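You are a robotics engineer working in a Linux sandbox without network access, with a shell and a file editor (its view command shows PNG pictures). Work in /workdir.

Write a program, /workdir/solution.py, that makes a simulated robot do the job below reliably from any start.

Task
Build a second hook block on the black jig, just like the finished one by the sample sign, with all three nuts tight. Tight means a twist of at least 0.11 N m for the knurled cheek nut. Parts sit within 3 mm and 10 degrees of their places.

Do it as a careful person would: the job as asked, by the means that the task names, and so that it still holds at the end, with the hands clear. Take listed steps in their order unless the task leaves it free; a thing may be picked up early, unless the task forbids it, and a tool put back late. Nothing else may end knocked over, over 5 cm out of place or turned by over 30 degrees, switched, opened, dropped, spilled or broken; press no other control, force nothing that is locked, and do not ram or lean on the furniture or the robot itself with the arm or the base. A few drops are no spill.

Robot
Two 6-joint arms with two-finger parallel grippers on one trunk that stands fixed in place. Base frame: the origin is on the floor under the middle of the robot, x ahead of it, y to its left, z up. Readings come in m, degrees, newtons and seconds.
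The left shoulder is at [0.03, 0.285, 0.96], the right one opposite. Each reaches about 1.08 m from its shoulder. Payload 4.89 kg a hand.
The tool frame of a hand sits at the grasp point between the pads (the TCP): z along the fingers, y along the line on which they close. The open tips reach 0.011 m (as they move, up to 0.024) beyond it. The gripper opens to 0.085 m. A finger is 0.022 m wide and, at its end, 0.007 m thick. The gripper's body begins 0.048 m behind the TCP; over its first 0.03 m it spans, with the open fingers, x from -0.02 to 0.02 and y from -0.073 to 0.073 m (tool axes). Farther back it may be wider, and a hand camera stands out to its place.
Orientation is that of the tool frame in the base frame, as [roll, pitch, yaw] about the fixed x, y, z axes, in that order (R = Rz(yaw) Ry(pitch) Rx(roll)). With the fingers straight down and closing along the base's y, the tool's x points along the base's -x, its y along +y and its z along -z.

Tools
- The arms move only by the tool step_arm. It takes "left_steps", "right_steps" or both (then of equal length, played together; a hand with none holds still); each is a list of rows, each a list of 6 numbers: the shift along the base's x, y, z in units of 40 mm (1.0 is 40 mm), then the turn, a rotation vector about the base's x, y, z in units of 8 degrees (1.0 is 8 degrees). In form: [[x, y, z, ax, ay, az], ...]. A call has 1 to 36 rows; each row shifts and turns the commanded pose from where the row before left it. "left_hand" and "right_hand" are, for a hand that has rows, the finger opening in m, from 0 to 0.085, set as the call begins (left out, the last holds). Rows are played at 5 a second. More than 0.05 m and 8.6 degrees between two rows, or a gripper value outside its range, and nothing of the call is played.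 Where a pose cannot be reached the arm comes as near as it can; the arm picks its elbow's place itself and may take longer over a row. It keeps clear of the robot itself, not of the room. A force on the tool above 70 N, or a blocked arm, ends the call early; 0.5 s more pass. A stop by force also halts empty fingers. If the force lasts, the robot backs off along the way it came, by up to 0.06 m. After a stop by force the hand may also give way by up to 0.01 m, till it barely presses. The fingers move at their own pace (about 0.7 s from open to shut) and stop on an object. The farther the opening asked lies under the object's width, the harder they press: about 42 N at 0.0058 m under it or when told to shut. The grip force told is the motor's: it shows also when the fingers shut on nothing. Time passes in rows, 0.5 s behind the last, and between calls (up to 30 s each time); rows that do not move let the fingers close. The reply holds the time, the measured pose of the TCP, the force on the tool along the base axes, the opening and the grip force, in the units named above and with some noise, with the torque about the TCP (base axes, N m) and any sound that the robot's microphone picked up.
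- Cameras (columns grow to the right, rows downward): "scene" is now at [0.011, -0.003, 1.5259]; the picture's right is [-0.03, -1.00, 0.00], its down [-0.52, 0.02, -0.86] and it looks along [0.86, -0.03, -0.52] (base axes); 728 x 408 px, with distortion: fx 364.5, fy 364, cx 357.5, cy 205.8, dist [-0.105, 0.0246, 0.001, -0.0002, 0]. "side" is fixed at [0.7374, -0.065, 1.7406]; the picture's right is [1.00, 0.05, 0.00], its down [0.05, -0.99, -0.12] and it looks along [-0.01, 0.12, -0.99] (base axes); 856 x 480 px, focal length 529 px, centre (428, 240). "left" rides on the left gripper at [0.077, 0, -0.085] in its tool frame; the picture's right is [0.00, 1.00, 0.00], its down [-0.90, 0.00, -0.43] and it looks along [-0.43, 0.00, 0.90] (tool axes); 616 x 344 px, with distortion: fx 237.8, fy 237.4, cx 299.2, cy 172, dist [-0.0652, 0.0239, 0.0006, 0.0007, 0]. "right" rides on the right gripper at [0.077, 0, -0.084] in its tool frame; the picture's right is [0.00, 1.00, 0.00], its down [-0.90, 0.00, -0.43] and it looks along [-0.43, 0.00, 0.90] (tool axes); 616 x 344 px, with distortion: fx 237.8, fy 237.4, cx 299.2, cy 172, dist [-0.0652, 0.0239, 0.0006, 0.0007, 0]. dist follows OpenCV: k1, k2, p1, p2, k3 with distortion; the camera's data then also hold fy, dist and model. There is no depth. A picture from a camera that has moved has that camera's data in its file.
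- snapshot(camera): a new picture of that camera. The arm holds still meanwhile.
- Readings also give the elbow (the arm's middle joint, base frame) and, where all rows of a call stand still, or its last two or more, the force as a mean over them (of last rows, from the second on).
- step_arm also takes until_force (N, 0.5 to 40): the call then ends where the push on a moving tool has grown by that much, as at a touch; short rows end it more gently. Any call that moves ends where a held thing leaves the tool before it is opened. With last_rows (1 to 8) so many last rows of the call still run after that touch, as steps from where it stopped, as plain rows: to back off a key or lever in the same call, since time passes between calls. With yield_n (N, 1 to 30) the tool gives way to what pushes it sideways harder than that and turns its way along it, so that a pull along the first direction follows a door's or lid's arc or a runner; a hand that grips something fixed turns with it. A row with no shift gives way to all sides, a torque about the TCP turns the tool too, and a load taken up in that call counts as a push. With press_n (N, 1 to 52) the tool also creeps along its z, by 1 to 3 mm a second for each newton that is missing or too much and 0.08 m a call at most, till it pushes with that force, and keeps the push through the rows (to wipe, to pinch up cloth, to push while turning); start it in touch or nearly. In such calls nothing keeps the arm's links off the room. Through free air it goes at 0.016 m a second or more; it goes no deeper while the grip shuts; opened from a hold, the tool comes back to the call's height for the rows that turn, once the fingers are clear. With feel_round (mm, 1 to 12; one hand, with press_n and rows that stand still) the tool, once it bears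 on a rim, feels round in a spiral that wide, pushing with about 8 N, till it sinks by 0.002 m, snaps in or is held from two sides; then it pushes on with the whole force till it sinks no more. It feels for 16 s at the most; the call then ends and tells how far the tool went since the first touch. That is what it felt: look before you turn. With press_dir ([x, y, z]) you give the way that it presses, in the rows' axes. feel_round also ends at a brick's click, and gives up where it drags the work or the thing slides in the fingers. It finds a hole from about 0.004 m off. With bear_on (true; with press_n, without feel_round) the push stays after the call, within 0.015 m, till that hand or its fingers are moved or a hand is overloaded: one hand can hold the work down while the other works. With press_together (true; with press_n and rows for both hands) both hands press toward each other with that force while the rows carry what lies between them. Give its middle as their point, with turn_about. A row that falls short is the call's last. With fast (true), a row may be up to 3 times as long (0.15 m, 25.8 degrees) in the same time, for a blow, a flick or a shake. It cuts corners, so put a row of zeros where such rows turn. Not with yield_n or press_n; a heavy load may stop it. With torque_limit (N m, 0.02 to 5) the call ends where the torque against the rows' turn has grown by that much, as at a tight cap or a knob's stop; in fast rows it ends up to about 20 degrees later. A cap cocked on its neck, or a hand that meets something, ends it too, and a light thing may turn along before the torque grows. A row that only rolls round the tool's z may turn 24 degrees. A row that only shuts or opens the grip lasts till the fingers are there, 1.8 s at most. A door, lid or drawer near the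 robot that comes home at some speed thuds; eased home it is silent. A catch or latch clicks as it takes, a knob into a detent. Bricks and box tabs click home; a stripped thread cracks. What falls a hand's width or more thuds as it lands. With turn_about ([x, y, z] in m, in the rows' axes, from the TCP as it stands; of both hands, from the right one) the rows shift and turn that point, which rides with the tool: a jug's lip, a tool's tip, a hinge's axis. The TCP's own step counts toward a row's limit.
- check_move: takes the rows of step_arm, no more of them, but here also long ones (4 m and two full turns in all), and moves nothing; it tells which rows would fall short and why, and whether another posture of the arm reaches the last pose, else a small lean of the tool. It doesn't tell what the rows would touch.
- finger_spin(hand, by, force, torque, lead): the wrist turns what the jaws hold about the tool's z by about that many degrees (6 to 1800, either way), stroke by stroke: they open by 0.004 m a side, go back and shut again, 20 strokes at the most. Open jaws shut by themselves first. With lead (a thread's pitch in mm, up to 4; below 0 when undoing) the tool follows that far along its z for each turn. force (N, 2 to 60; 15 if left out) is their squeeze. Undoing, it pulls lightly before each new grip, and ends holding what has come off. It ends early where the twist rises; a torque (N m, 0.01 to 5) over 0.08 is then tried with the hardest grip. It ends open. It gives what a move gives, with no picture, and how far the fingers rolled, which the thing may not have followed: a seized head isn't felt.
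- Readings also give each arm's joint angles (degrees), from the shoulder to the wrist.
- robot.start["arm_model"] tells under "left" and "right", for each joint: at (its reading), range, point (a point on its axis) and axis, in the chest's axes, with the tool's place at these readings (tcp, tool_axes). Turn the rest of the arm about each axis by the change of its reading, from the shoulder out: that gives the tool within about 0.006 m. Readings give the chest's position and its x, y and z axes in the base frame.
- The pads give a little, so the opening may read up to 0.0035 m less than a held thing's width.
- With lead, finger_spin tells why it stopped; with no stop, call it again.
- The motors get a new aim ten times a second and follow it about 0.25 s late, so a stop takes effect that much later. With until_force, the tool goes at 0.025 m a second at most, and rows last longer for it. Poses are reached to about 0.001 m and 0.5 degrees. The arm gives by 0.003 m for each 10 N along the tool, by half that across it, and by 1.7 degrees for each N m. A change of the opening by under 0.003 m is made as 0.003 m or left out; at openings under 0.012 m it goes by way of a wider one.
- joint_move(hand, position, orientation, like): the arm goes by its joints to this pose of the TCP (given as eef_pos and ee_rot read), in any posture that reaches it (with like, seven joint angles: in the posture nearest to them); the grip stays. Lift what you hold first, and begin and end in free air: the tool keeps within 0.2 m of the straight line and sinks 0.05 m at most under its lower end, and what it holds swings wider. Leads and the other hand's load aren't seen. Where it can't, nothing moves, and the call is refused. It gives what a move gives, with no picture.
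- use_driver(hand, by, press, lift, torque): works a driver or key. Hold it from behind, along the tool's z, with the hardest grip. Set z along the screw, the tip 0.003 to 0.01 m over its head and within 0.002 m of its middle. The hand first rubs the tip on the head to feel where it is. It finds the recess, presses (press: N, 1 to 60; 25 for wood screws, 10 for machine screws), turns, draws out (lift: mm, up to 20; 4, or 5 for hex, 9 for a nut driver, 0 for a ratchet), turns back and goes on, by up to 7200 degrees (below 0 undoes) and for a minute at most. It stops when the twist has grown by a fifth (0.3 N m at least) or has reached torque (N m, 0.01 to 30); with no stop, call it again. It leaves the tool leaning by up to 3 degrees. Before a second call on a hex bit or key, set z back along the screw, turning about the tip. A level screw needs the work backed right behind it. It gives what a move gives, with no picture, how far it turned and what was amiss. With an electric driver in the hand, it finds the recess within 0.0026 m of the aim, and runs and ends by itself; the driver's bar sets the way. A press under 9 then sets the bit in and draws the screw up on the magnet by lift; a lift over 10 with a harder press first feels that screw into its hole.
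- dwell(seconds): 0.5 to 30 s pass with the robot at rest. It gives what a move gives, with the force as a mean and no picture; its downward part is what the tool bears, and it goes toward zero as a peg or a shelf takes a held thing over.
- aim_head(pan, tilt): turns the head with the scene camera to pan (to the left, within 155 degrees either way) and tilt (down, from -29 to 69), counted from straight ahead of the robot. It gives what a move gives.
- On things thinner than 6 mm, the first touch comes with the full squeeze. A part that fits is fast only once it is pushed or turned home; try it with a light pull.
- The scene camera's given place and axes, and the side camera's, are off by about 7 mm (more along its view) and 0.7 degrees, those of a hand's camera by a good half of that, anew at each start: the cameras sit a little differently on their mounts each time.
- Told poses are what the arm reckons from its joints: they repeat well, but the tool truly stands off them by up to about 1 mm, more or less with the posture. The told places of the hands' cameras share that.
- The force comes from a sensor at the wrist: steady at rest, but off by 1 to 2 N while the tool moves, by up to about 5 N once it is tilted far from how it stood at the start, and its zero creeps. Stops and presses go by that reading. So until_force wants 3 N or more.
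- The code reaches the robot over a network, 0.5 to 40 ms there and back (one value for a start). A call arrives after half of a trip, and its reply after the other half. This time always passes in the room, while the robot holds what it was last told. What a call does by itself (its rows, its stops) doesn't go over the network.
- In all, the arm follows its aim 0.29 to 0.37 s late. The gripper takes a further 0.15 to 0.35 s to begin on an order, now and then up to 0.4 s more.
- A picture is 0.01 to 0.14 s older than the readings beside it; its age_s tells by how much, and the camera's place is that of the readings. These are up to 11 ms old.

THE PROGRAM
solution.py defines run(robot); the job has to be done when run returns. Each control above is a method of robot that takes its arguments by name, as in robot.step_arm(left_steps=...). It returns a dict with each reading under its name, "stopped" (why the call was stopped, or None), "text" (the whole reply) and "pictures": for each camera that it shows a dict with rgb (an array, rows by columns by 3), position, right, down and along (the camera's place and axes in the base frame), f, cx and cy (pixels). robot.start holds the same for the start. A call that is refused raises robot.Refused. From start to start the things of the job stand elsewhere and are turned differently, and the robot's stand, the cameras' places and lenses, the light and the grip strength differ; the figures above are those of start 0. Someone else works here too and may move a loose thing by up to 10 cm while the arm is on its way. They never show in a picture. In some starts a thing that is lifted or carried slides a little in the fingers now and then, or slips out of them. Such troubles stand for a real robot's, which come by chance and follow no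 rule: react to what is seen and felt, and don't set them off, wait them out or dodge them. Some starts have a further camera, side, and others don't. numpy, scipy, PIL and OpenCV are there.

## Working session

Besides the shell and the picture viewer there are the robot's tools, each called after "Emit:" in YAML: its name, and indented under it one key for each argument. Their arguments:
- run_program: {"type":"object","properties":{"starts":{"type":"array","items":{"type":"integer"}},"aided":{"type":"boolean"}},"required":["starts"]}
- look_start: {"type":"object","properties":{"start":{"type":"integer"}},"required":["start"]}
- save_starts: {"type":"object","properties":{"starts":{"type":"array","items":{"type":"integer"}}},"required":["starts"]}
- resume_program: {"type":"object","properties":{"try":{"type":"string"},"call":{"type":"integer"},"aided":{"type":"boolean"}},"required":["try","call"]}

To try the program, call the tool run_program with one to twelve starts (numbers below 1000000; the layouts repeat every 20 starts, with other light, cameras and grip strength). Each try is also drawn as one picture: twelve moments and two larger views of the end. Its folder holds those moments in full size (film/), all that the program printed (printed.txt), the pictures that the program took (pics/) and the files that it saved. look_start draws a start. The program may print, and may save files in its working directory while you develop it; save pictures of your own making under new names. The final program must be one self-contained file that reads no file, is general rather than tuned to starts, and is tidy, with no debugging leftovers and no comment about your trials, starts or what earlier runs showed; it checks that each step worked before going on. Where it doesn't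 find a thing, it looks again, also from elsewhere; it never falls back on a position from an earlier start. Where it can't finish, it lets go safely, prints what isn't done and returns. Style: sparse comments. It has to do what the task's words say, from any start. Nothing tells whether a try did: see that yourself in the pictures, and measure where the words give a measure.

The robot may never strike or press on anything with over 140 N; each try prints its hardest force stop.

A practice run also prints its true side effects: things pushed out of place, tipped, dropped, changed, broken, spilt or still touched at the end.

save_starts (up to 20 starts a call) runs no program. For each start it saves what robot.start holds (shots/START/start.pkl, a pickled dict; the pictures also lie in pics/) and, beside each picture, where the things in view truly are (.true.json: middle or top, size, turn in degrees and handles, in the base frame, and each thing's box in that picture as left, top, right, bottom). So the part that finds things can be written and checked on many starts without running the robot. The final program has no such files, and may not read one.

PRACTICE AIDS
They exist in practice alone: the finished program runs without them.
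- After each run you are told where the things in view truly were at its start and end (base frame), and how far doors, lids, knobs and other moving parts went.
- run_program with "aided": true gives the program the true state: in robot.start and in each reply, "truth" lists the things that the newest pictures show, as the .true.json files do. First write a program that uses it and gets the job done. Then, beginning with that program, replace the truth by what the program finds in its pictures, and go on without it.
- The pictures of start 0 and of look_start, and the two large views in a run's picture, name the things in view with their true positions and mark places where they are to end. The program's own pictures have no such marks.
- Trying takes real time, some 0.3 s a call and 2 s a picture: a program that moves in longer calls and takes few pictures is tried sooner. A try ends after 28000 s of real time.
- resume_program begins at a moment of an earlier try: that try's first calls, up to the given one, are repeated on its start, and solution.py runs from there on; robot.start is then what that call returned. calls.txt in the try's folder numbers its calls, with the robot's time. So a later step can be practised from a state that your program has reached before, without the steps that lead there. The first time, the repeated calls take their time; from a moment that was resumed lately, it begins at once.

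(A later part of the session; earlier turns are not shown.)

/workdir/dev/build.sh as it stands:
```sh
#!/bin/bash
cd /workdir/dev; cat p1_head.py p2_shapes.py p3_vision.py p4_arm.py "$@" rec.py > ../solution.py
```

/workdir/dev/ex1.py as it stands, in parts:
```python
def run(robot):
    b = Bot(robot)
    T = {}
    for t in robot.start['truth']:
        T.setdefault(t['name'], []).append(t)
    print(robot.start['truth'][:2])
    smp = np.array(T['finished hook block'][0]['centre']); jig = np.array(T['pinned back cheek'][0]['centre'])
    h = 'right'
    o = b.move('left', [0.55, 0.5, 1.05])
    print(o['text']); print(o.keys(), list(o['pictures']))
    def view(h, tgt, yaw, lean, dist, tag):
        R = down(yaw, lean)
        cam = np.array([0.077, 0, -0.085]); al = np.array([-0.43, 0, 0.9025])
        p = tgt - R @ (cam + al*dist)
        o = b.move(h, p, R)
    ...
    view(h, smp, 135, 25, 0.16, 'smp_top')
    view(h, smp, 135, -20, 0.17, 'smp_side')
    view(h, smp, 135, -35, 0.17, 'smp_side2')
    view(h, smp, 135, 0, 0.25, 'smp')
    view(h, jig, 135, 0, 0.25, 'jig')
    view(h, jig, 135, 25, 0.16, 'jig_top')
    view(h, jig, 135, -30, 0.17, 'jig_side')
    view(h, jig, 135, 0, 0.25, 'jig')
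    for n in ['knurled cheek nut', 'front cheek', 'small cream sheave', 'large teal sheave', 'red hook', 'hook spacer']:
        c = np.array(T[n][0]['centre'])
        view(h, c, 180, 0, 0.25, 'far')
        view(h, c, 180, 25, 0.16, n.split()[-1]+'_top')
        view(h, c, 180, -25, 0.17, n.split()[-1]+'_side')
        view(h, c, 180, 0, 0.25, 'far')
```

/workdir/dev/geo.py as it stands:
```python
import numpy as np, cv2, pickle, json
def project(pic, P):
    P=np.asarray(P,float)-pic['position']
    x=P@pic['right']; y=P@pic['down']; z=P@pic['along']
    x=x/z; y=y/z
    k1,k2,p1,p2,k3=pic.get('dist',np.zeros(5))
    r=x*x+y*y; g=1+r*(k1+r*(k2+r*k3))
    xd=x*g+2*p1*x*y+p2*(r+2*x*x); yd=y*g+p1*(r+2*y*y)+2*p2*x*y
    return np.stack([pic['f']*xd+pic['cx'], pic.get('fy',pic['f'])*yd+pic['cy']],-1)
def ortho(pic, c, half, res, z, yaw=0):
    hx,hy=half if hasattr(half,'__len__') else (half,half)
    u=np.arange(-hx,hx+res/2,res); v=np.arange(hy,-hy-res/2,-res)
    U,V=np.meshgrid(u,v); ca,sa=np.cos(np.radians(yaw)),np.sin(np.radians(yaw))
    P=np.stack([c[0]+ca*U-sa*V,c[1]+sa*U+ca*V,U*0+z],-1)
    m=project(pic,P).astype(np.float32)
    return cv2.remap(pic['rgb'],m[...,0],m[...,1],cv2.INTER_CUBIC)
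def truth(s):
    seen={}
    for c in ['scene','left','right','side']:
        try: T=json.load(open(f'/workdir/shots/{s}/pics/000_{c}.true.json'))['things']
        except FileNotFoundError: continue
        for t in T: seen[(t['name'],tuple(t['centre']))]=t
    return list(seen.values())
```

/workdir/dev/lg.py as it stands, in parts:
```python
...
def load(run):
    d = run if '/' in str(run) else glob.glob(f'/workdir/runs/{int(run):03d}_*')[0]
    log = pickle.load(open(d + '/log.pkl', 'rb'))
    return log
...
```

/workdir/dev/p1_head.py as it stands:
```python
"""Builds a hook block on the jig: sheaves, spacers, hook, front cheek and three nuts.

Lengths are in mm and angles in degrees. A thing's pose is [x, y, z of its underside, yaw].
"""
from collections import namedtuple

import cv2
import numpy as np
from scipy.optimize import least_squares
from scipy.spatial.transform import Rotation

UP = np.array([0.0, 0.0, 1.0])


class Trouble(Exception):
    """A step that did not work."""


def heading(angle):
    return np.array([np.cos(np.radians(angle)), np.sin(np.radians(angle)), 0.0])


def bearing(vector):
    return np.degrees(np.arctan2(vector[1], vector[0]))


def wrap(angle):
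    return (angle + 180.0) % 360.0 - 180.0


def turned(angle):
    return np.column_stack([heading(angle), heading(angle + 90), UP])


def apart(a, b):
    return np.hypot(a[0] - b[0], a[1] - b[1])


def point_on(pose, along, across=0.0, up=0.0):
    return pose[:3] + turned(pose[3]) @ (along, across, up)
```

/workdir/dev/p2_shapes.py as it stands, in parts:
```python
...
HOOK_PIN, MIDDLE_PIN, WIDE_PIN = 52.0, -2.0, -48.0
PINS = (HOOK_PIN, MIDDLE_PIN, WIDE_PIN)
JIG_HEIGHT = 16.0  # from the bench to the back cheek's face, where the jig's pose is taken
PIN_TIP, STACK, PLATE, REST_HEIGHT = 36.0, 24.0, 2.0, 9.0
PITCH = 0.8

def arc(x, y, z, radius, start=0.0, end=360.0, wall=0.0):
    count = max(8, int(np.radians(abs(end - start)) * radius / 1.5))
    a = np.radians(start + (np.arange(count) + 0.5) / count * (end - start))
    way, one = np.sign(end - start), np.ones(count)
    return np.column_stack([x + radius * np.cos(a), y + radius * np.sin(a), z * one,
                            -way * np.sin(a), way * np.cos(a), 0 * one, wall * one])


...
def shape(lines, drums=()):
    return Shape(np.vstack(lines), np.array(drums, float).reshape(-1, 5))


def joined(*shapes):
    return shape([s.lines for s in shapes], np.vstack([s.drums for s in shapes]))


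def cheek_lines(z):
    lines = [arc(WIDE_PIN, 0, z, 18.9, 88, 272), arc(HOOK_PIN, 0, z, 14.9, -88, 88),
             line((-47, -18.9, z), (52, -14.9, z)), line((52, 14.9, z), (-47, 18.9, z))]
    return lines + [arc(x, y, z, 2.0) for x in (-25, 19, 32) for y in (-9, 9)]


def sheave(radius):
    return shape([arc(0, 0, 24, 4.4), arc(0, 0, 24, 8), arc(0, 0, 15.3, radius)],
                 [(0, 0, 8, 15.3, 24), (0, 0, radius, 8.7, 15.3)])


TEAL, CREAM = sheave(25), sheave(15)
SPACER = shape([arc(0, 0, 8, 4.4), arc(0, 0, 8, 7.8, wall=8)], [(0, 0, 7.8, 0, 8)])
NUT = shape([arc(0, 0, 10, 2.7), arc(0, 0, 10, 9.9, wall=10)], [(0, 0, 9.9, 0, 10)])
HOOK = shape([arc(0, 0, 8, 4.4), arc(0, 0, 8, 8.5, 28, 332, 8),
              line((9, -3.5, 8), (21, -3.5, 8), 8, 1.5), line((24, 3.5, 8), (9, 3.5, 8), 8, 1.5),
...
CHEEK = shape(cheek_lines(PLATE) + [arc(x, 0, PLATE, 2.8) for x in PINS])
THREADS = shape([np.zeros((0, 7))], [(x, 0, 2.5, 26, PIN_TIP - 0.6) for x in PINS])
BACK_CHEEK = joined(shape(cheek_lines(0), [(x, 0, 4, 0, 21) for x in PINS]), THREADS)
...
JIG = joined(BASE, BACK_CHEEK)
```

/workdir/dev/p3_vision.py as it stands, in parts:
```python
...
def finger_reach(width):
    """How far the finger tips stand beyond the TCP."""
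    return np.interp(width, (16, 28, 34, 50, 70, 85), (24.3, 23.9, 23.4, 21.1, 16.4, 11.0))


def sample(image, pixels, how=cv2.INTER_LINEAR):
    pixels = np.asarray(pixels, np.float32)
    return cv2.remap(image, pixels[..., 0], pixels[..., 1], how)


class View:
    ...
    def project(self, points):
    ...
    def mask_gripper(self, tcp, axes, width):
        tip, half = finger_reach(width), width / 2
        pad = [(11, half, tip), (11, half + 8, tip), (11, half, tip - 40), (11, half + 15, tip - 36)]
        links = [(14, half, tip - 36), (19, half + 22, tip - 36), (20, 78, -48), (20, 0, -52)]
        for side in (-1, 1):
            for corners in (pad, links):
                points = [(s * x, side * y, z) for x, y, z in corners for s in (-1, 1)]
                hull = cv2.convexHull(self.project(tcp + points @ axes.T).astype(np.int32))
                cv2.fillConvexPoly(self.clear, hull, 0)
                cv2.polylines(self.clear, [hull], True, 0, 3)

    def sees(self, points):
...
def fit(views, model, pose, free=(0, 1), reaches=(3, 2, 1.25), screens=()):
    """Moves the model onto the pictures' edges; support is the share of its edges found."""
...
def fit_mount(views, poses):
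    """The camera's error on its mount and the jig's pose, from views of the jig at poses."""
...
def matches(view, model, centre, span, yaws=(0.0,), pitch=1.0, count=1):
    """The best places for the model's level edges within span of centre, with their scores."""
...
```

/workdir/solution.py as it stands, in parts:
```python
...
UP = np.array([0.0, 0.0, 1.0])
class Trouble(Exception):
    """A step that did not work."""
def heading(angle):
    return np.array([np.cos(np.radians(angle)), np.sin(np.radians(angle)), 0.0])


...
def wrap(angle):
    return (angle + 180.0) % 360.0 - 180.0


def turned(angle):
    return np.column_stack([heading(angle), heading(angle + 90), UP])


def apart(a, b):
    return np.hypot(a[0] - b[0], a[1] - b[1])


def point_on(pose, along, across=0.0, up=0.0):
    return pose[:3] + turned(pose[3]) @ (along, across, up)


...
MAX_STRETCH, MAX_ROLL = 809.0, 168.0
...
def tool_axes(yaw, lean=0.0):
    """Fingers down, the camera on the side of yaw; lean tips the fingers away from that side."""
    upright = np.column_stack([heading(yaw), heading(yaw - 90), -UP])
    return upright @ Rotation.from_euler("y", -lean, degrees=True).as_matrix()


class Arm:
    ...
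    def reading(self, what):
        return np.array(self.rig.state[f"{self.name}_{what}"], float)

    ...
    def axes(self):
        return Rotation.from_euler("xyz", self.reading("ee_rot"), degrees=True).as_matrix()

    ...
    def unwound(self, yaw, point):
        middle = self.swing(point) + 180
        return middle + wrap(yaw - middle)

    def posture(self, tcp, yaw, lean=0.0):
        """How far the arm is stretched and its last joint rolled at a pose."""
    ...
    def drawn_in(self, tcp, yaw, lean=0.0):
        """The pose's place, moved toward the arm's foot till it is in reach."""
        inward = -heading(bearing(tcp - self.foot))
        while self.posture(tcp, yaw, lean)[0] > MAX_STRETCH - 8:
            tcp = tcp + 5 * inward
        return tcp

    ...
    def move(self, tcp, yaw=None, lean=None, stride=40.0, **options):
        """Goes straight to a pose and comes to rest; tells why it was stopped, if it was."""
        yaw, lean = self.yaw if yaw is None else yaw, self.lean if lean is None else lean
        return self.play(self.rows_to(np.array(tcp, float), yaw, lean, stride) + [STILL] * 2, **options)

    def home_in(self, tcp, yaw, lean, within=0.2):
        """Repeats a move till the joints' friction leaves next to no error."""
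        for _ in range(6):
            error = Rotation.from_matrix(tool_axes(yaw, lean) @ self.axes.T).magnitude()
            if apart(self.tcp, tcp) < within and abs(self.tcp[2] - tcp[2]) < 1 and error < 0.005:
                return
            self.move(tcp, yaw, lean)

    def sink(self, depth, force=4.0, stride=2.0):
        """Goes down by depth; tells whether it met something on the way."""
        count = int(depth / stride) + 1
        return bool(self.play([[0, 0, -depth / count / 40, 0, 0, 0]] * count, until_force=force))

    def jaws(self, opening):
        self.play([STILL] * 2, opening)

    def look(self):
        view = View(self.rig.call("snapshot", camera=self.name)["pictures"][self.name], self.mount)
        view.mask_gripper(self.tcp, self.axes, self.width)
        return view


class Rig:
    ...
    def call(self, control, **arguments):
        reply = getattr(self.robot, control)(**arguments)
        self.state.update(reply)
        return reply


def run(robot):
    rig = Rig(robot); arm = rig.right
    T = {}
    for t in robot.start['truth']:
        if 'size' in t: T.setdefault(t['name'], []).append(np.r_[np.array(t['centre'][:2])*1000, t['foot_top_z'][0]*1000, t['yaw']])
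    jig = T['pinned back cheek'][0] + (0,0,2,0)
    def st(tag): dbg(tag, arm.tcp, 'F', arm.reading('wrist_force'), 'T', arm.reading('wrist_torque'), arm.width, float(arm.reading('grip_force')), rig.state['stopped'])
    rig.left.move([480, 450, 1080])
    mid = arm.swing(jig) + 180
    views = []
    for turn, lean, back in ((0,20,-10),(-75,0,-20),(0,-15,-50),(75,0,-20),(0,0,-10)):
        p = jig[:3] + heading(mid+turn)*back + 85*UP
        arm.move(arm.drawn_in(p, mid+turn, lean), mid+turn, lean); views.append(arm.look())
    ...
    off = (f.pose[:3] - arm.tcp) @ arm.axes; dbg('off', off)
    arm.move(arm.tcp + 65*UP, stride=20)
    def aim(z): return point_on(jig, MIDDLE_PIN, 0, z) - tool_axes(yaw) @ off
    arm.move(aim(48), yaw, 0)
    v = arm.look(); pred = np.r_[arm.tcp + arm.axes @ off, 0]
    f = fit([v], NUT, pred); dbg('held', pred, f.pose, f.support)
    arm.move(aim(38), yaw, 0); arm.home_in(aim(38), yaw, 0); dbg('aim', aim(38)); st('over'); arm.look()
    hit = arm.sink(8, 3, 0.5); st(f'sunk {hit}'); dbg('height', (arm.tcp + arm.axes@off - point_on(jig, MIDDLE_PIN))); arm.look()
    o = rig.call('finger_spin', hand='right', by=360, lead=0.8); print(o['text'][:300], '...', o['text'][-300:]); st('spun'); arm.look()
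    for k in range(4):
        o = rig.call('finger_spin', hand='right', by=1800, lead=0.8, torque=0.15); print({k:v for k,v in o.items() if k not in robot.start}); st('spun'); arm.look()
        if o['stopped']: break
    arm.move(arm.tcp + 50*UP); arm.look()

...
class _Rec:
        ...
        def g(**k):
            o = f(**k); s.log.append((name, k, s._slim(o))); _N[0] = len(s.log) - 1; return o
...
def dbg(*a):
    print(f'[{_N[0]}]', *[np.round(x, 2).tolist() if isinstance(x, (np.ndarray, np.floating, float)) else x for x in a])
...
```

View /workdir/view/m.png

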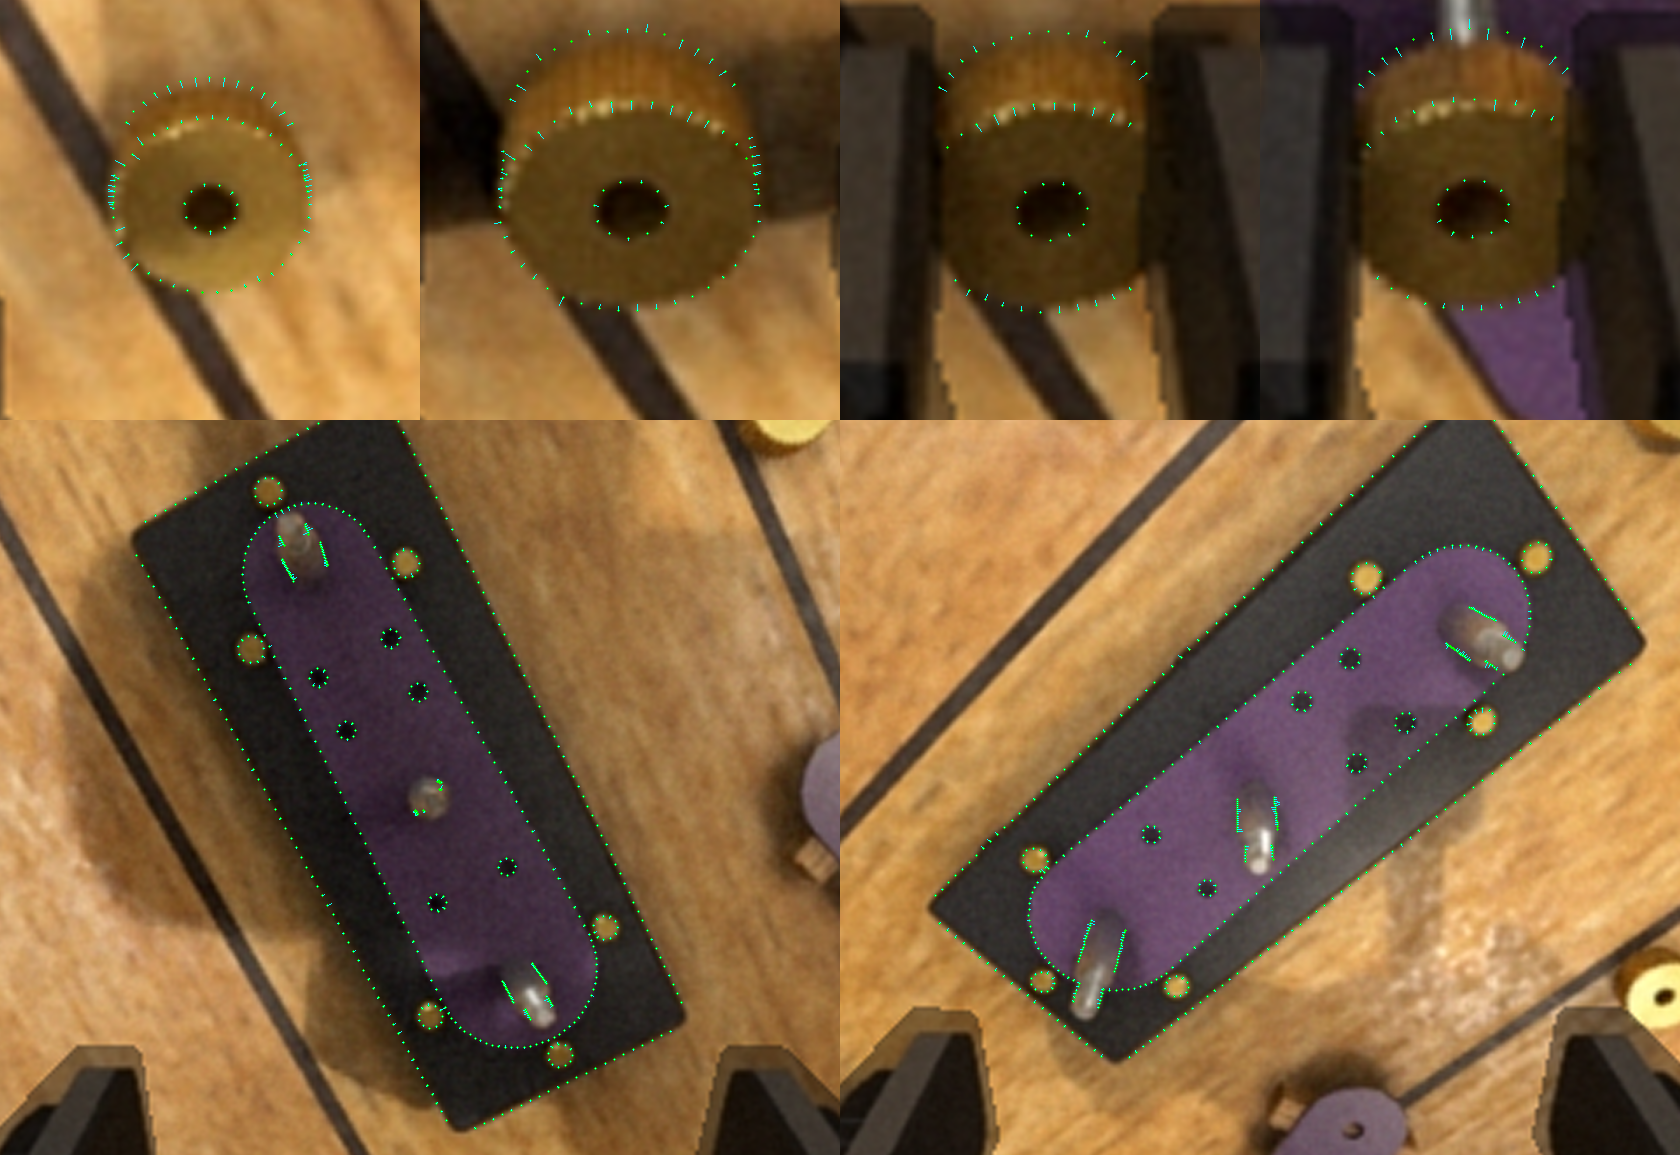

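```bash
cd /workdir; python3 - <<'E'
import re
s=open('dev/p2_shapes.py').read()
s=s.replace('''def arc(x, y, z, radius, start=0.0, end=360.0, wall=0.0):
    count = max(8, int(np.radians(abs(end - start)) * radius / 1.5))''','''def arc(x, y, z, radius, start=0.0, end=360.0, wall=0.0, gap=1.5):
    count = max(8, int(np.radians(abs(end - start)) * radius / gap))''')
s=s.replace('''shape([arc(0, 0, 24, 4.4), arc(0, 0, 24, 8)''','''shape([arc(0, 0, 24, 4.4, gap=1), arc(0, 0, 24, 7.8)''')
s=s.replace('''SPACER = shape([arc(0, 0, 8, 4.4), arc(0, 0, 8, 7.8, wall=8)], [(0, 0, 7.8, 0, 8)])
NUT = shape([arc(0, 0, 10, 2.7), arc(0, 0, 10, 9.9, wall=10)], [(0, 0, 9.9, 0, 10)])
HOOK = shape([arc(0, 0, 8, 4.4),''','''SPACER = shape([arc(0, 0, 8, 4.4, gap=1), arc(0, 0, 8, 7.7, wall=7.5)], [(0, 0, 7.7, 0, 8)])
NUT = shape([arc(0, 0, 10, 2.7, gap=0.6), arc(0, 0, 10, 9.5, wall=9)], [(0, 0, 9.5, 0, 10)])
HOOK = shape([arc(0, 0, 8, 4.4, gap=1),''')
s+='''# A block is the room that a thing takes: middle along the thing's axis, half length, half width,
# a radius added all round, and height. grip is the finger tips' height over the underside.
Kind = namedtuple("Kind", "name shape width height grip blocks count is_round")

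TEAL_SHEAVE = Kind("teal sheave", TEAL, 50, 24, 2.5, [(0, 0, 0, 25, 16), (0, 0, 0, 8, 24)], 1, True)
CREAM_SHEAVE = Kind("cream sheave", CREAM, 30, 24, 2.5, [(0, 0, 0, 15, 16), (0, 0, 0, 8, 24)], 1, True)
HOOK_SPACER = Kind("spacer", SPACER, 16, 8, 1.0, [(0, 0, 0, 8, 8)], 2, True)
RED_HOOK = Kind("hook", HOOK, 17, 8, 1.0, [(12, 12, 0, 8, 8), (36, 0, 0, 15, 8)], 1, False)
FRONT_CHEEK = Kind("front cheek", CHEEK, 35, PLATE, -4.5, [(0, 49, 0, 19, PLATE)], 1, False)
CHEEK_NUT = Kind("nut", NUT, 20, 10, 1.0, [(0, 0, 0, 10, 10)], 3, True)
KINDS = TEAL_SHEAVE, CREAM_SHEAVE, HOOK_SPACER, RED_HOOK, FRONT_CHEEK, CHEEK_NUT

JIG_BLOCKS = [(0, 80, 32, 0, -2)] + [(x, 0, 0, 4, PIN_TIP) for x in PINS]
SAMPLE_BLOCKS = [(0, 49, 0, 19, 15), (MIDDLE_PIN, 0, 0, 25, -8), (88, 0, 0, 15, -8)]
REST_BLOCKS = [(-40, 5, 22, 0, 0), (46, 5, 22, 0, 0), (3, 43, 5, 0, 0)]

# The build: what goes where along the jig, and at which height over the back cheek.
Seat = namedtuple("Seat", "kind along height")
SEATS = [Seat(CREAM_SHEAVE, WIDE_PIN, 0), Seat(TEAL_SHEAVE, MIDDLE_PIN, 0),
         Seat(HOOK_SPACER, HOOK_PIN, 0), Seat(RED_HOOK, HOOK_PIN, 8), Seat(HOOK_SPACER, HOOK_PIN, 16),
         Seat(FRONT_CHEEK, 0, STACK)] + [Seat(CHEEK_NUT, x, STACK + PLATE)
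                                         for x in (MIDDLE_PIN, HOOK_PIN, WIDE_PIN)]


'''
open('dev/p2_shapes.py','w').write(s)
s=open('dev/p3_vision.py').read()
s=s.replace('''                points = [(s * x, side * y, z) for x, y, z in corners for s in (-1, 1)]
                hull = cv2.convexHull(self.project(tcp + points @ axes.T).astype(np.int32))
                cv2.fillConvexPoly(self.clear, hull, 0)
                cv2.polylines(self.clear, [hull], True, 0, 3)
''','''                self.mask(tcp + [(s * x, side * y, z) for x, y, z in corners for s in (-1, 1)] @ axes.T)

    def mask(self, points):
        hull = cv2.convexHull(np.round(self.project(points)).astype(np.int32))
        cv2.fillConvexPoly(self.clear, hull, 0)
        cv2.polylines(self.clear, [hull], True, 0, 3)
''')
open('dev/p3_vision.py','w').write(s)
E
cat > dev/p5_plan.py <<'E'
# ---------------------------------------------------------------- planning

Grasp = namedtuple("Grasp", "arm yaw lean")
Plan = namedtuple("Plan", "cost grasp goal turn")
FINGER_PLAY = 7.0  # a side, while the fingers go down round a part


def placed_blocks(blocks, pose):
    return [[*point_on(pose, along)[:2], pose[3], length, width, radius, pose[2] + top]
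            for along, length, width, radius, top in blocks]


def clearance(points, blocks):
    """The least distance from the points to any of the placed blocks."""
    x, y, yaw, length, width, radius, top = np.array(blocks).T
    local = (points[:, :1] - x + 1j * (points[:, 1:2] - y)) * np.exp(-1j * np.radians(yaw))
    aside = np.hypot(np.maximum(abs(local.real) - length, 0), np.maximum(abs(local.imag) - width, 0))
    return np.maximum(aside - radius, points[:, 2:] - top).min()


def hand_points(tcp, yaw, lean, opening):
    """Points on the outside of the fingers, the gripper's body and the camera."""
    half, tip = opening / 2, finger_reach(opening)
    finger = [(half, 0), (half + 7.5, 0), (half + 10, 15), (half + 14, 30), (half + 24, 38),
              (min(half + 38, 70), 52), (73, tip + 48), (35, tip + 48), (0, tip + 48)]
    points = [(x * (1 + back / 90), s * y, tip - back)
              for y, back in finger for s in (-1, 1) for x in (-11, -4, 4, 11)]
    points += [(x, y, z) for x, z in ((-42, -80), (55, -70), (80, -68), (105, -78))
               for y in (-28, -14, 0, 14, 28)]
    return tcp + np.array(points) @ tool_axes(yaw, lean).T


def tcp_for(tips, yaw, lean, opening):
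    """Where the TCP is when the lowest corner of the finger tips is at the height of tips."""
    slant = np.sin(np.radians(lean))
    middle = tips + 11 * abs(slant) * UP - 12 * slant * heading(yaw)
    return middle - finger_reach(opening) * tool_axes(yaw, lean)[:, 2]


def gripping(kind, pose, yaw, lean):
    balance = -3 if kind is FRONT_CHEEK else 0
    return tcp_for(point_on(pose, balance, up=kind.grip), yaw, lean, kind.width)


def pose_cost(arm, kind, pose, yaw, lean, blocks, safe_height):
    """How awkward it is to hold a part at pose and to lift it from there; inf if it can't be done."""
    tcp = gripping(kind, pose, yaw, lean)
    stretch, roll = arm.posture(tcp + (safe_height - pose[2]) * UP, yaw, lean)
    if stretch > MAX_STRETCH or roll > MAX_ROLL:
        return np.inf
    room = clearance(hand_points(tcp, yaw, lean, kind.width + 2 * FINGER_PLAY), blocks)
    if room < 0.5:
        return np.inf
    return roll / 40 + max(0, stretch - 770) / 6 + 2 * max(0, 7 - room)


def hand_yaws(kind, pose):
    if kind.is_round:
        return np.arange(0.0, 360.0, 15.0)
    offsets = (0,) if kind is FRONT_CHEEK else (0, -20, 20)
    return [pose[3] + flip + offset for flip in (0, 180) for offset in offsets]


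def best_transfer(arms, kind, pose, goals, leans, blocks, safe_height, any_turn):
    """The least awkward way to take the part from pose to one of the goals, or None."""
    plans = []
    for arm in arms:
        for lean in leans:
            if plans and min(plan.cost for plan in plans) < abs(lean):
                continue
            picks = [(pose_cost(arm, kind, pose, yaw, lean, blocks, safe_height), yaw)
                     for yaw in hand_yaws(kind, pose)]
            for cost, yaw in sorted(pick for pick in picks if pick[0] < np.inf)[:8]:
                for goal in goals:
                    turns = np.arange(-180.0, 180.0, 15.0) if any_turn else [goal[3] - pose[3]]
                    for turn in turns:
                        end = np.r_[goal[:3], pose[3] + turn]
                        swing = abs(arm.unwound(yaw + turn, end) - arm.unwound(yaw, pose))
                        total = cost + abs(lean) + swing / 50
                        if plans and total > plans[-1].cost:
                            continue
                        total += pose_cost(arm, kind, end, yaw + turn, lean, blocks, safe_height)
                        if total < (plans[-1].cost if plans else np.inf):
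                            plans.append(Plan(total, Grasp(arm, yaw, lean), end, turn))
    return plans[-1] if plans else None


E
cat > dev/p6_job.py <<'E'
# ---------------------------------------------------------------- the job

TIGHT = 0.16


class Thing:
    def __init__(self, kind, pose):
        self.kind, self.pose = kind, np.array(pose, float)


class Hold:
    """A part in the fingers."""

    def __init__(self, arm, thing, lean):
        self.arm, self.thing, self.lean, self.width = arm, thing, lean, arm.width
        self.offset = (thing.pose[:3] - arm.tcp) @ arm.axes
        self.twist = thing.pose[3] - arm.yaw

    def pose(self):
        return np.r_[self.arm.tcp + self.arm.axes @ self.offset, self.arm.yaw + self.twist]

    def hand_at(self, pose, up=0.0):
        """TCP, yaw and lean that bring the part to up over pose."""
        yaw = pose[3] - self.twist
        return pose[:3] + up * UP - tool_axes(yaw, self.lean) @ self.offset, yaw, self.lean


class Job:
    def __init__(self, robot):
        self.rig = Rig(robot)
        self.jig = self.sample = self.rest = self.active = None
        self.loose, self.done = [], []

    @property
    def bench(self):
        return self.jig[2] - JIG_HEIGHT

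    @property
    def safe_height(self):
        return self.jig[2] + PIN_TIP + 10

    def seat_pose(self, seat):
        return np.r_[point_on(self.jig, seat.along, up=seat.height), self.jig[3]]

    def blocks(self, without=None):
        blocks = placed_blocks(JIG_BLOCKS, self.jig)
        for known, pose in ((SAMPLE_BLOCKS, self.sample), (REST_BLOCKS, self.rest)):
            if pose is not None:
                blocks += placed_blocks(known, pose)
        for seat in self.done:
            blocks += placed_blocks(seat.kind.blocks, self.seat_pose(seat))
        for thing in self.loose:
            if thing is not without:
                blocks += placed_blocks(thing.kind.blocks, thing.pose)
        return blocks

    def rise(self, arm):
        lowest = arm.tcp[2] + finger_reach(arm.width) * arm.axes[2, 2] - 11 * abs(arm.axes[2, 0])
        if self.jig is not None and lowest < self.safe_height - 6:
            arm.move(arm.tcp + (self.safe_height - lowest) * UP, stride=20)

    def park(self, arm):
        self.rise(arm)
        arm.move((430, 380 * arm.side, 1020), 180, 0)

    def use(self, arm):
        if self.active is not arm:
            self.park(self.rig.left if arm is self.rig.right else self.rig.right)
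            self.active = arm

    def travel(self, arm, tcp, yaw, lean, **options):
        self.use(arm)
        self.rise(arm)
        return arm.move(arm.drawn_in(tcp, yaw, lean), yaw, lean, **options)

    def nearest_arm(self, point):
        return min(self.rig.arms, key=lambda arm: apart(arm.foot, point))

    def calibrate(self, arm):
        views = []
        for turn, lean, ahead in ((0, 15, 10), (-70, 0, 20), (0, 0, 60), (70, 0, 20), (0, 0, 0)):
            yaw = arm.swing(self.jig) + 180 + turn
            self.travel(arm, self.jig[:3] - ahead * heading(yaw) + 80 * UP, yaw, lean, opening=85)
            views.append(arm.look())
        poses = []
        for view in views:
            rough = matches(view, JIG, self.jig, 20, self.jig[3] + np.arange(-3.0, 4.0), 0.8)[0]
            found = fit([view], JIG, rough.pose, (0, 1, 2, 3), (4, 3, 2, 1.25))
            dbg('cal', rough.support, found.pose, found.support)
            poses.append(found.pose)
        arm.mount, self.jig = fit_mount(views, poses)
        arm.calibrated = True
        dbg('mount', arm.name, arm.mount, self.jig)

    def survey(self):
        for along, across in ((280, -120), (280, 0), (95, 0), (95, -120), (-95, -120), (-95, 0), (-280, 0), (-280, -120)):
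            spot = point_on(self.jig, along, across)
            arm = self.nearest_arm(spot)
            yaw = self.jig[3] - 90
            self.travel(arm, spot - 27 * heading(yaw) + 115 * UP, yaw, 0, opening=85)
            arm.look()

    def screens(self, base):
        return [(seat.along + along + x - base, 0, radius + 0.5, seat.height + (7 if radius > 12 and seat.kind.is_round else 0), seat.height + top)
                for seat in self.done for along, length, _, radius, top in seat.kind.blocks
                for x in np.linspace(-length, length, int(length / 4) + 1)]

    def see_jig(self, view):
        if SEATS[5] in self.done:
            model = joined(shape(cheek_lines(STACK + PLATE)), THREADS)
            screens = [s for s in self.screens(0) if s[3] >= STACK + PLATE]
            rough = matches(view, model, self.jig, 12, self.jig[3] + np.arange(-3.0, 4.0), 0.8)[0]
            found = fit([view], model, rough.pose, (0, 1, 3), screens=screens)
        else:
            model, screens = BACK_CHEEK, self.screens(0)
            rough = matches(view, JIG, self.jig, 12, self.jig[3] + np.arange(-3.0, 4.0), 0.8)[0]
            found = fit([view], JIG, rough.pose, (0, 1, 3), screens=screens)
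            found = fit([view], model, found.pose, (0, 1, 3), (2, 1.25), screens)
        dbg('jig', rough.support, found.pose, found.support, 'z', fit([view], model, found.pose, (0, 1, 2, 3), screens=screens).pose)
        self.jig = found.pose

    def pick(self, thing, grasp):
        arm, yaw, lean = grasp
        kind = thing.kind
        free = (0, 1) if kind.is_round else (0, 1, 3)
        opening = kind.width + 2 * FINGER_PLAY
        tcp = gripping(kind, thing.pose, yaw, lean)
        lift = (self.safe_height - thing.pose[2]) * UP
        self.travel(arm, tcp + lift - 50 * heading(yaw), yaw, lean, opening=opening)
        views = [arm.look()]
        yaws = (thing.pose[3],) if kind.is_round else thing.pose[3] + np.arange(-8.0, 9.0, 2)
        rough = matches(views[0], kind.shape, thing.pose, 20, yaws, 0.7)[0]
        found = fit(views, kind.shape, rough.pose, free)
        dbg('found', kind.name, rough.support, found.pose, found.support)
        if found.support < 0.4:
            raise Trouble('not found')
        yaw += wrap(found.pose[3] - thing.pose[3])
        thing.pose = found.pose
        tcp = gripping(kind, thing.pose, yaw, lean)
        arm.move(tcp + lift, yaw, lean)
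        if arm.move(tcp + 3 * UP, yaw, lean, stride=5, until_force=5):
            raise Trouble('met something')
        arm.home_in(tcp + 3 * UP, yaw, lean, 0.4)
        views.append(arm.look())
        found = fit(views[1:], kind.shape, thing.pose, free)
        dbg('close', found.pose, found.support, 'both', fit(views, kind.shape, thing.pose, free + (2,)).pose)
        hit = arm.sink(12, 3, 1)
        floor = arm.tcp[2] + finger_reach(arm.width) * arm.axes[2, 2] - 11 * abs(arm.axes[2, 0])
        dbg('touch', hit, floor, self.bench)
        tcp = gripping(kind, found.pose, yaw, lean) + (floor - self.bench) * UP
        arm.home_in(tcp, yaw, lean, 0.4)
        arm.jaws(kind.width - 8)
        view = arm.look()
        held = fit([view], kind.shape, found.pose, free)
        thing.pose = held.pose
        hold = Hold(arm, thing, lean)
        dbg('gripped', arm.width, held.pose, held.support, 'offset', hold.offset, 'z', arm.tcp[2] - tcp[2])
        self.loose.remove(thing)
        stop = arm.move(*hold.hand_at(thing.pose, lift[2]), stride=15)
        if stop:
            raise Trouble(stop)
        return hold

    def free_spots(self):
        corners = [self.jig[:2], self.sample[:2]] + [p for p in self.known]
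        hull = cv2.convexHull(np.float32(corners))
        blocks = self.blocks()
        spots = [np.r_[point_on(self.jig, along, across, -JIG_HEIGHT), self.jig[3]]
                 for along in range(-250, 251, 20) for across in range(-160, 41, 20)]
        return [s for s in spots if cv2.pointPolygonTest(hull, tuple(np.float32(s[:2])), True) > 0
                and clearance(s[None, :3] - 100 * UP, blocks) > 45]

    def plan(self, thing, seat):
        kind, blocks = thing.kind, self.blocks(thing)
        leans = (0,) if kind is CHEEK_NUT else (0, 8, -8, 16, -16)
        return best_transfer(self.rig.arms, kind, thing.pose, [self.seat_pose(seat)], leans, blocks,
                             self.safe_height, kind.is_round)

    def stage(self, thing, seat):
        kind = thing.kind
        spots = sorted(self.free_spots(), key=lambda s: max(apart(s, arm.foot) for arm in self.rig.arms))[:3]
        leans = (0, 8, -8, 16, -16, 24, -24, 32, -32, 40, -40)
        plan = best_transfer(self.rig.arms, kind, thing.pose, spots, leans, self.blocks(thing), self.safe_height, True)
        dbg('stage', plan.cost, plan.grasp.arm.name, plan.grasp[1:], plan.goal)
        hold = self.pick(thing, plan.grasp)
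        arm = hold.arm
        arm.move(*hold.hand_at(plan.goal, self.safe_height - plan.goal[2]))
        arm.look()
        arm.move(*hold.hand_at(plan.goal, 6), stride=15)
        arm.sink(10, 3, 1)
        thing.pose = np.r_[hold.pose()[:2], self.bench, hold.pose()[3]]
        arm.jaws(kind.width + 10)
        self.loose.append(thing)
        self.rise(arm)

    def put(self, hold, seat, turn):
        arm, kind = hold.arm, seat.kind
        goal = self.seat_pose(seat)
        goal[3] = turn if kind.is_round else goal[3]
        tcp, yaw, lean = hold.hand_at(goal, self.safe_height - goal[2])
        aside = 60 * heading(yaw + 90) if kind is FRONT_CHEEK else 0
        aside = aside if np.sum(aside * (arm.foot - tcp)) > 0 else -aside
        post = np.r_[self.jig[:2], tcp[2]] - 35 * heading(yaw) + aside
        stop = arm.move(arm.drawn_in(post, yaw, lean), yaw, lean)
        if stop:
            raise Trouble(stop)
        view = arm.look()
        free = (0, 1) if kind.is_round else (0, 1, 3)
        held = fit([view], kind.shape, hold.pose(), free)
        dbg('held', arm.width, (held.pose[:3] - hold.pose()[:3]) @ arm.axes, held.pose[3] - hold.pose()[3], held.support)
        lines = kind.shape.lines[:, :3] * (1.1, 1.1, 1)
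        view.mask(np.vstack([lines, lines * (1, 1, 0)]) @ turned(held.pose[3]).T + held.pose[:3])
        self.see_jig(view)
        goal[:3] = self.seat_pose(seat)[:3]
        goal[3] = turn if kind.is_round else self.jig[3]
        arm.move(*hold.hand_at(goal, self.safe_height - goal[2]))
        over = hold.hand_at(goal, PIN_TIP + 2.5 - seat.height)
        arm.move(*over, stride=4)
        arm.home_in(*over)
        dbg('over', (hold.pose()[:3] - goal[:3]) @ arm.axes, arm.reading('wrist_force'))
        arm.look()
        hit = arm.sink(PIN_TIP + 4.5 - seat.height, 4, 1 if seat.height > 20 else 2)
        dbg('sunk', hit, (hold.pose()[:3] - goal[:3]) @ turned(arm.yaw), arm.reading('wrist_force'))
        arm.look()
        short = hold.pose()[2] - goal[2]
        if short > (8 if kind is CHEEK_NUT else 2.5):
            raise Trouble('short')
        if kind is CHEEK_NUT:
            for _ in range(5):
                reply = self.rig.call('finger_spin', hand=arm.name, by=1800, lead=PITCH, torque=TIGHT)
                dbg('spun', reply['stopped'], reply['fingers rolled'], arm.tcp - goal[:3], arm.yaw, arm.lean)
                arm.look()
                if reply['stopped']:
                    break
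        else:
            if seat.height == 0:
                arm.move(arm.tcp + 1.5 * UP)
            arm.jaws(kind.width + 8)
        self.done.append(seat)
        self.rise(arm)
        view = arm.look()
        found = fit([view], kind.shape, goal, free)
        dbg('placed', found.pose - goal, found.support)

    def run(self):
        for t in self.rig.robot.start['truth']:
            if 'size' not in t: continue
            pose = np.r_[np.array(t['centre'][:2]) * 1000, t['foot_top_z'][0] * 1000, t['yaw']]
            if t['name'] == 'finished hook block': self.sample = np.r_[point_on(pose, -18, 0, 25), pose[3]]
            if t['name'] == 'red hook': pose[:3] = point_on(pose, -22)
            for kind in KINDS:
                if t['name'].endswith(kind.name): self.loose.append(Thing(kind, pose))
        if self.sample is None:
            self.sample = np.r_[point_on(np.array([528, -258, 785, -135.]) if self.loose[-1].pose[0] < 0 or abs([t for t in self.loose if t.kind is FRONT_CHEEK][0].pose[3] + 124) < 1 else np.array([805, -259, 785, -90.]), -18), 0]
            self.sample[3] = -135 if self.sample[0] < 700 else -90
        self.jig = np.r_[point_on(self.sample, -224.5, 25, -9), self.sample[3]]
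        self.rest = [t for t in self.loose if t.kind is FRONT_CHEEK][0].pose.copy()
        self.known = [t.pose[:2].copy() for t in self.loose]
        dbg([t.kind.name for t in self.loose])
        for arm in self.rig.arms:
            self.calibrate(arm)
        self.survey()
        for seat in SEATS:
            things = [t for t in self.loose if t.kind is seat.kind]
            for thing in things:
                thing.pose[2] = self.bench + (REST_HEIGHT if seat.kind is FRONT_CHEEK else 0)
            plans = [(self.plan(t, seat), t) for t in things]
            plan, thing = min(plans, key=lambda p: p[0].cost if p[0] else np.inf)
            if plan is None:
                self.stage(thing, seat)
                plan = self.plan(thing, seat)
            dbg('=== plan', seat.kind.name, plan.cost, plan.grasp.arm.name, plan.grasp[1:], plan.turn)
            hold = self.pick(thing, plan.grasp)
            self.put(hold, seat, plan.goal[3])
        self.park(self.active)


def run(robot):
    Job(robot).run()
E
sed -i 's/if SEATS\[5\] in self.done:/if any(seat.kind is FRONT_CHEEK for seat in self.done):/' dev/p6_job.py
dev/build.sh p5_plan.py p6_job.py
cat > /tmp/a.py <<'E'
import sys,pickle,glob,time; sys.path.insert(0,'/workdir'); sys.path.insert(0,'/workdir/dev')
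from solution import *
import geo
for s in range(20):
    class R: start=pickle.load(open(f'/workdir/shots/{s}/start.pkl','rb'))
    R.start['truth']=geo.truth(s)
    j=Job(R); j.calibrate=lambda a:0; j.survey=lambda:0; j.park=lambda a:0
    out=[]
    def pick(t,g): j.loose.remove(t); out.append(f'{g.arm.name[0]}{g.lean}/{g.yaw:.0f}')
    def put(h,seat,t): j.done.append(seat)
    def stage(thing,seat):
        spots = sorted(j.free_spots(), key=lambda s: max(apart(s, arm.foot) for arm in j.rig.arms))[:3]
        plan = best_transfer(j.rig.arms, thing.kind, thing.pose, spots, (0, 8, -8, 16, -16, 24, -24, 32, -32, 40, -40), j.blocks(thing), j.safe_height, True)
        out.append(f'[stage {plan.grasp.arm.name[0]}{plan.grasp.lean}/{plan.grasp.yaw:.0f}]'); thing.pose=plan.goal
    j.pick,j.put,j.stage=pick,put,stage
    import solution; solution.dbg=lambda *a:0
    t=time.time()
    try: j.run()
    except Exception as e: out.append(repr(e)[:60])
    print(s,' '.join(out),round(time.time()-t,1))
E
python3 /tmp/a.py
```

```text
0 l8/180 l16/165 r8/210 r0/253 r16/225 r0/-73 r0/195 r0/180 [stage r0/240] AttributeError("'NoneType' object has no attribute 'cost'") 1.1
1 l16/180 l16/165 r8/195 [stage l0/111] r16/116 [stage l0/165] r8/195 [stage l0/98] AttributeError("'NoneType' object has no attribute 'cost'") 1.2
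2 l0/165 l8/165 l0/180 l0/181 l8/180 r0/-114 l0/150 l0/150 r0/240 0.7
3 r0/195 l16/165 l0/165 r0/222 l0/165 r0/-130 r0/195 r0/180 r0/165 1.0
4 r0/210 l0/165 r0/195 l0/-121 l0/180 r0/-134 l0/150 r0/195 r0/210 0.8
5 l0/180 l0/180 r0/195 l0/-180 l0/180 r0/-141 l0/150 r0/195 r0/195 0.8
6 l8/150 l0/180 r0/195 r0/40 l0/180 r0/-124 l0/150 r0/195 l0/150 0.9
7 l0/180 l0/180 l0/180 l0/120 l0/195 r0/-131 l0/165 r0/210 l0/150 0.8
8 l0/180 l0/165 l8/180 l8/91 l8/165 r0/-85 r0/195 r0/195 r0/195 1.0
9 r0/210 l0/180 r0/210 l0/84 l0/195 r0/-144 r0/210 l0/150 r0/210 0.8
10 l0/165 l0/180 r0/210 l0/128 l0/180 r0/-151 l0/150 l0/150 r0/210 0.8
11 r0/210 l0/165 r0/210 l0/185 l0/180 r0/-130 r0/210 r0/210 l0/165 0.8
12 r0/210 l0/180 r0/210 l0/187 l0/180 r0/-133 r0/210 l0/150 r0/210 0.8
13 l0/180 l0/180 l0/180 l0/156 l0/165 l0/87 l0/165 l0/165 l0/150 0.7
14 r0/210 l0/180 l0/180 l0/123 l0/165 r0/-131 l0/150 l0/150 r0/195 0.8
15 l0/180 l0/180 r0/210 r0/125 l0/180 r0/-130 r0/210 r0/210 r0/210 0.7
16 l8/165 l16/165 r0/195 l0/211 l0/180 r0/-119 r0/195 l0/150 r0/195 0.8
17 r0/210 l0/195 l0/180 l0/-118 l0/180 r0/-129 r0/210 r0/210 r0/210 0.8
18 l8/150 [stage l24/165] l0/165 r0/210 l0/131 l8/165 r0/-125 r0/195 r0/195 r0/195 1.1
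19 r0/210 l0/180 r0/210 r0/-74 l0/180 r0/-148 r0/210 l0/150 l0/165 0.8
```

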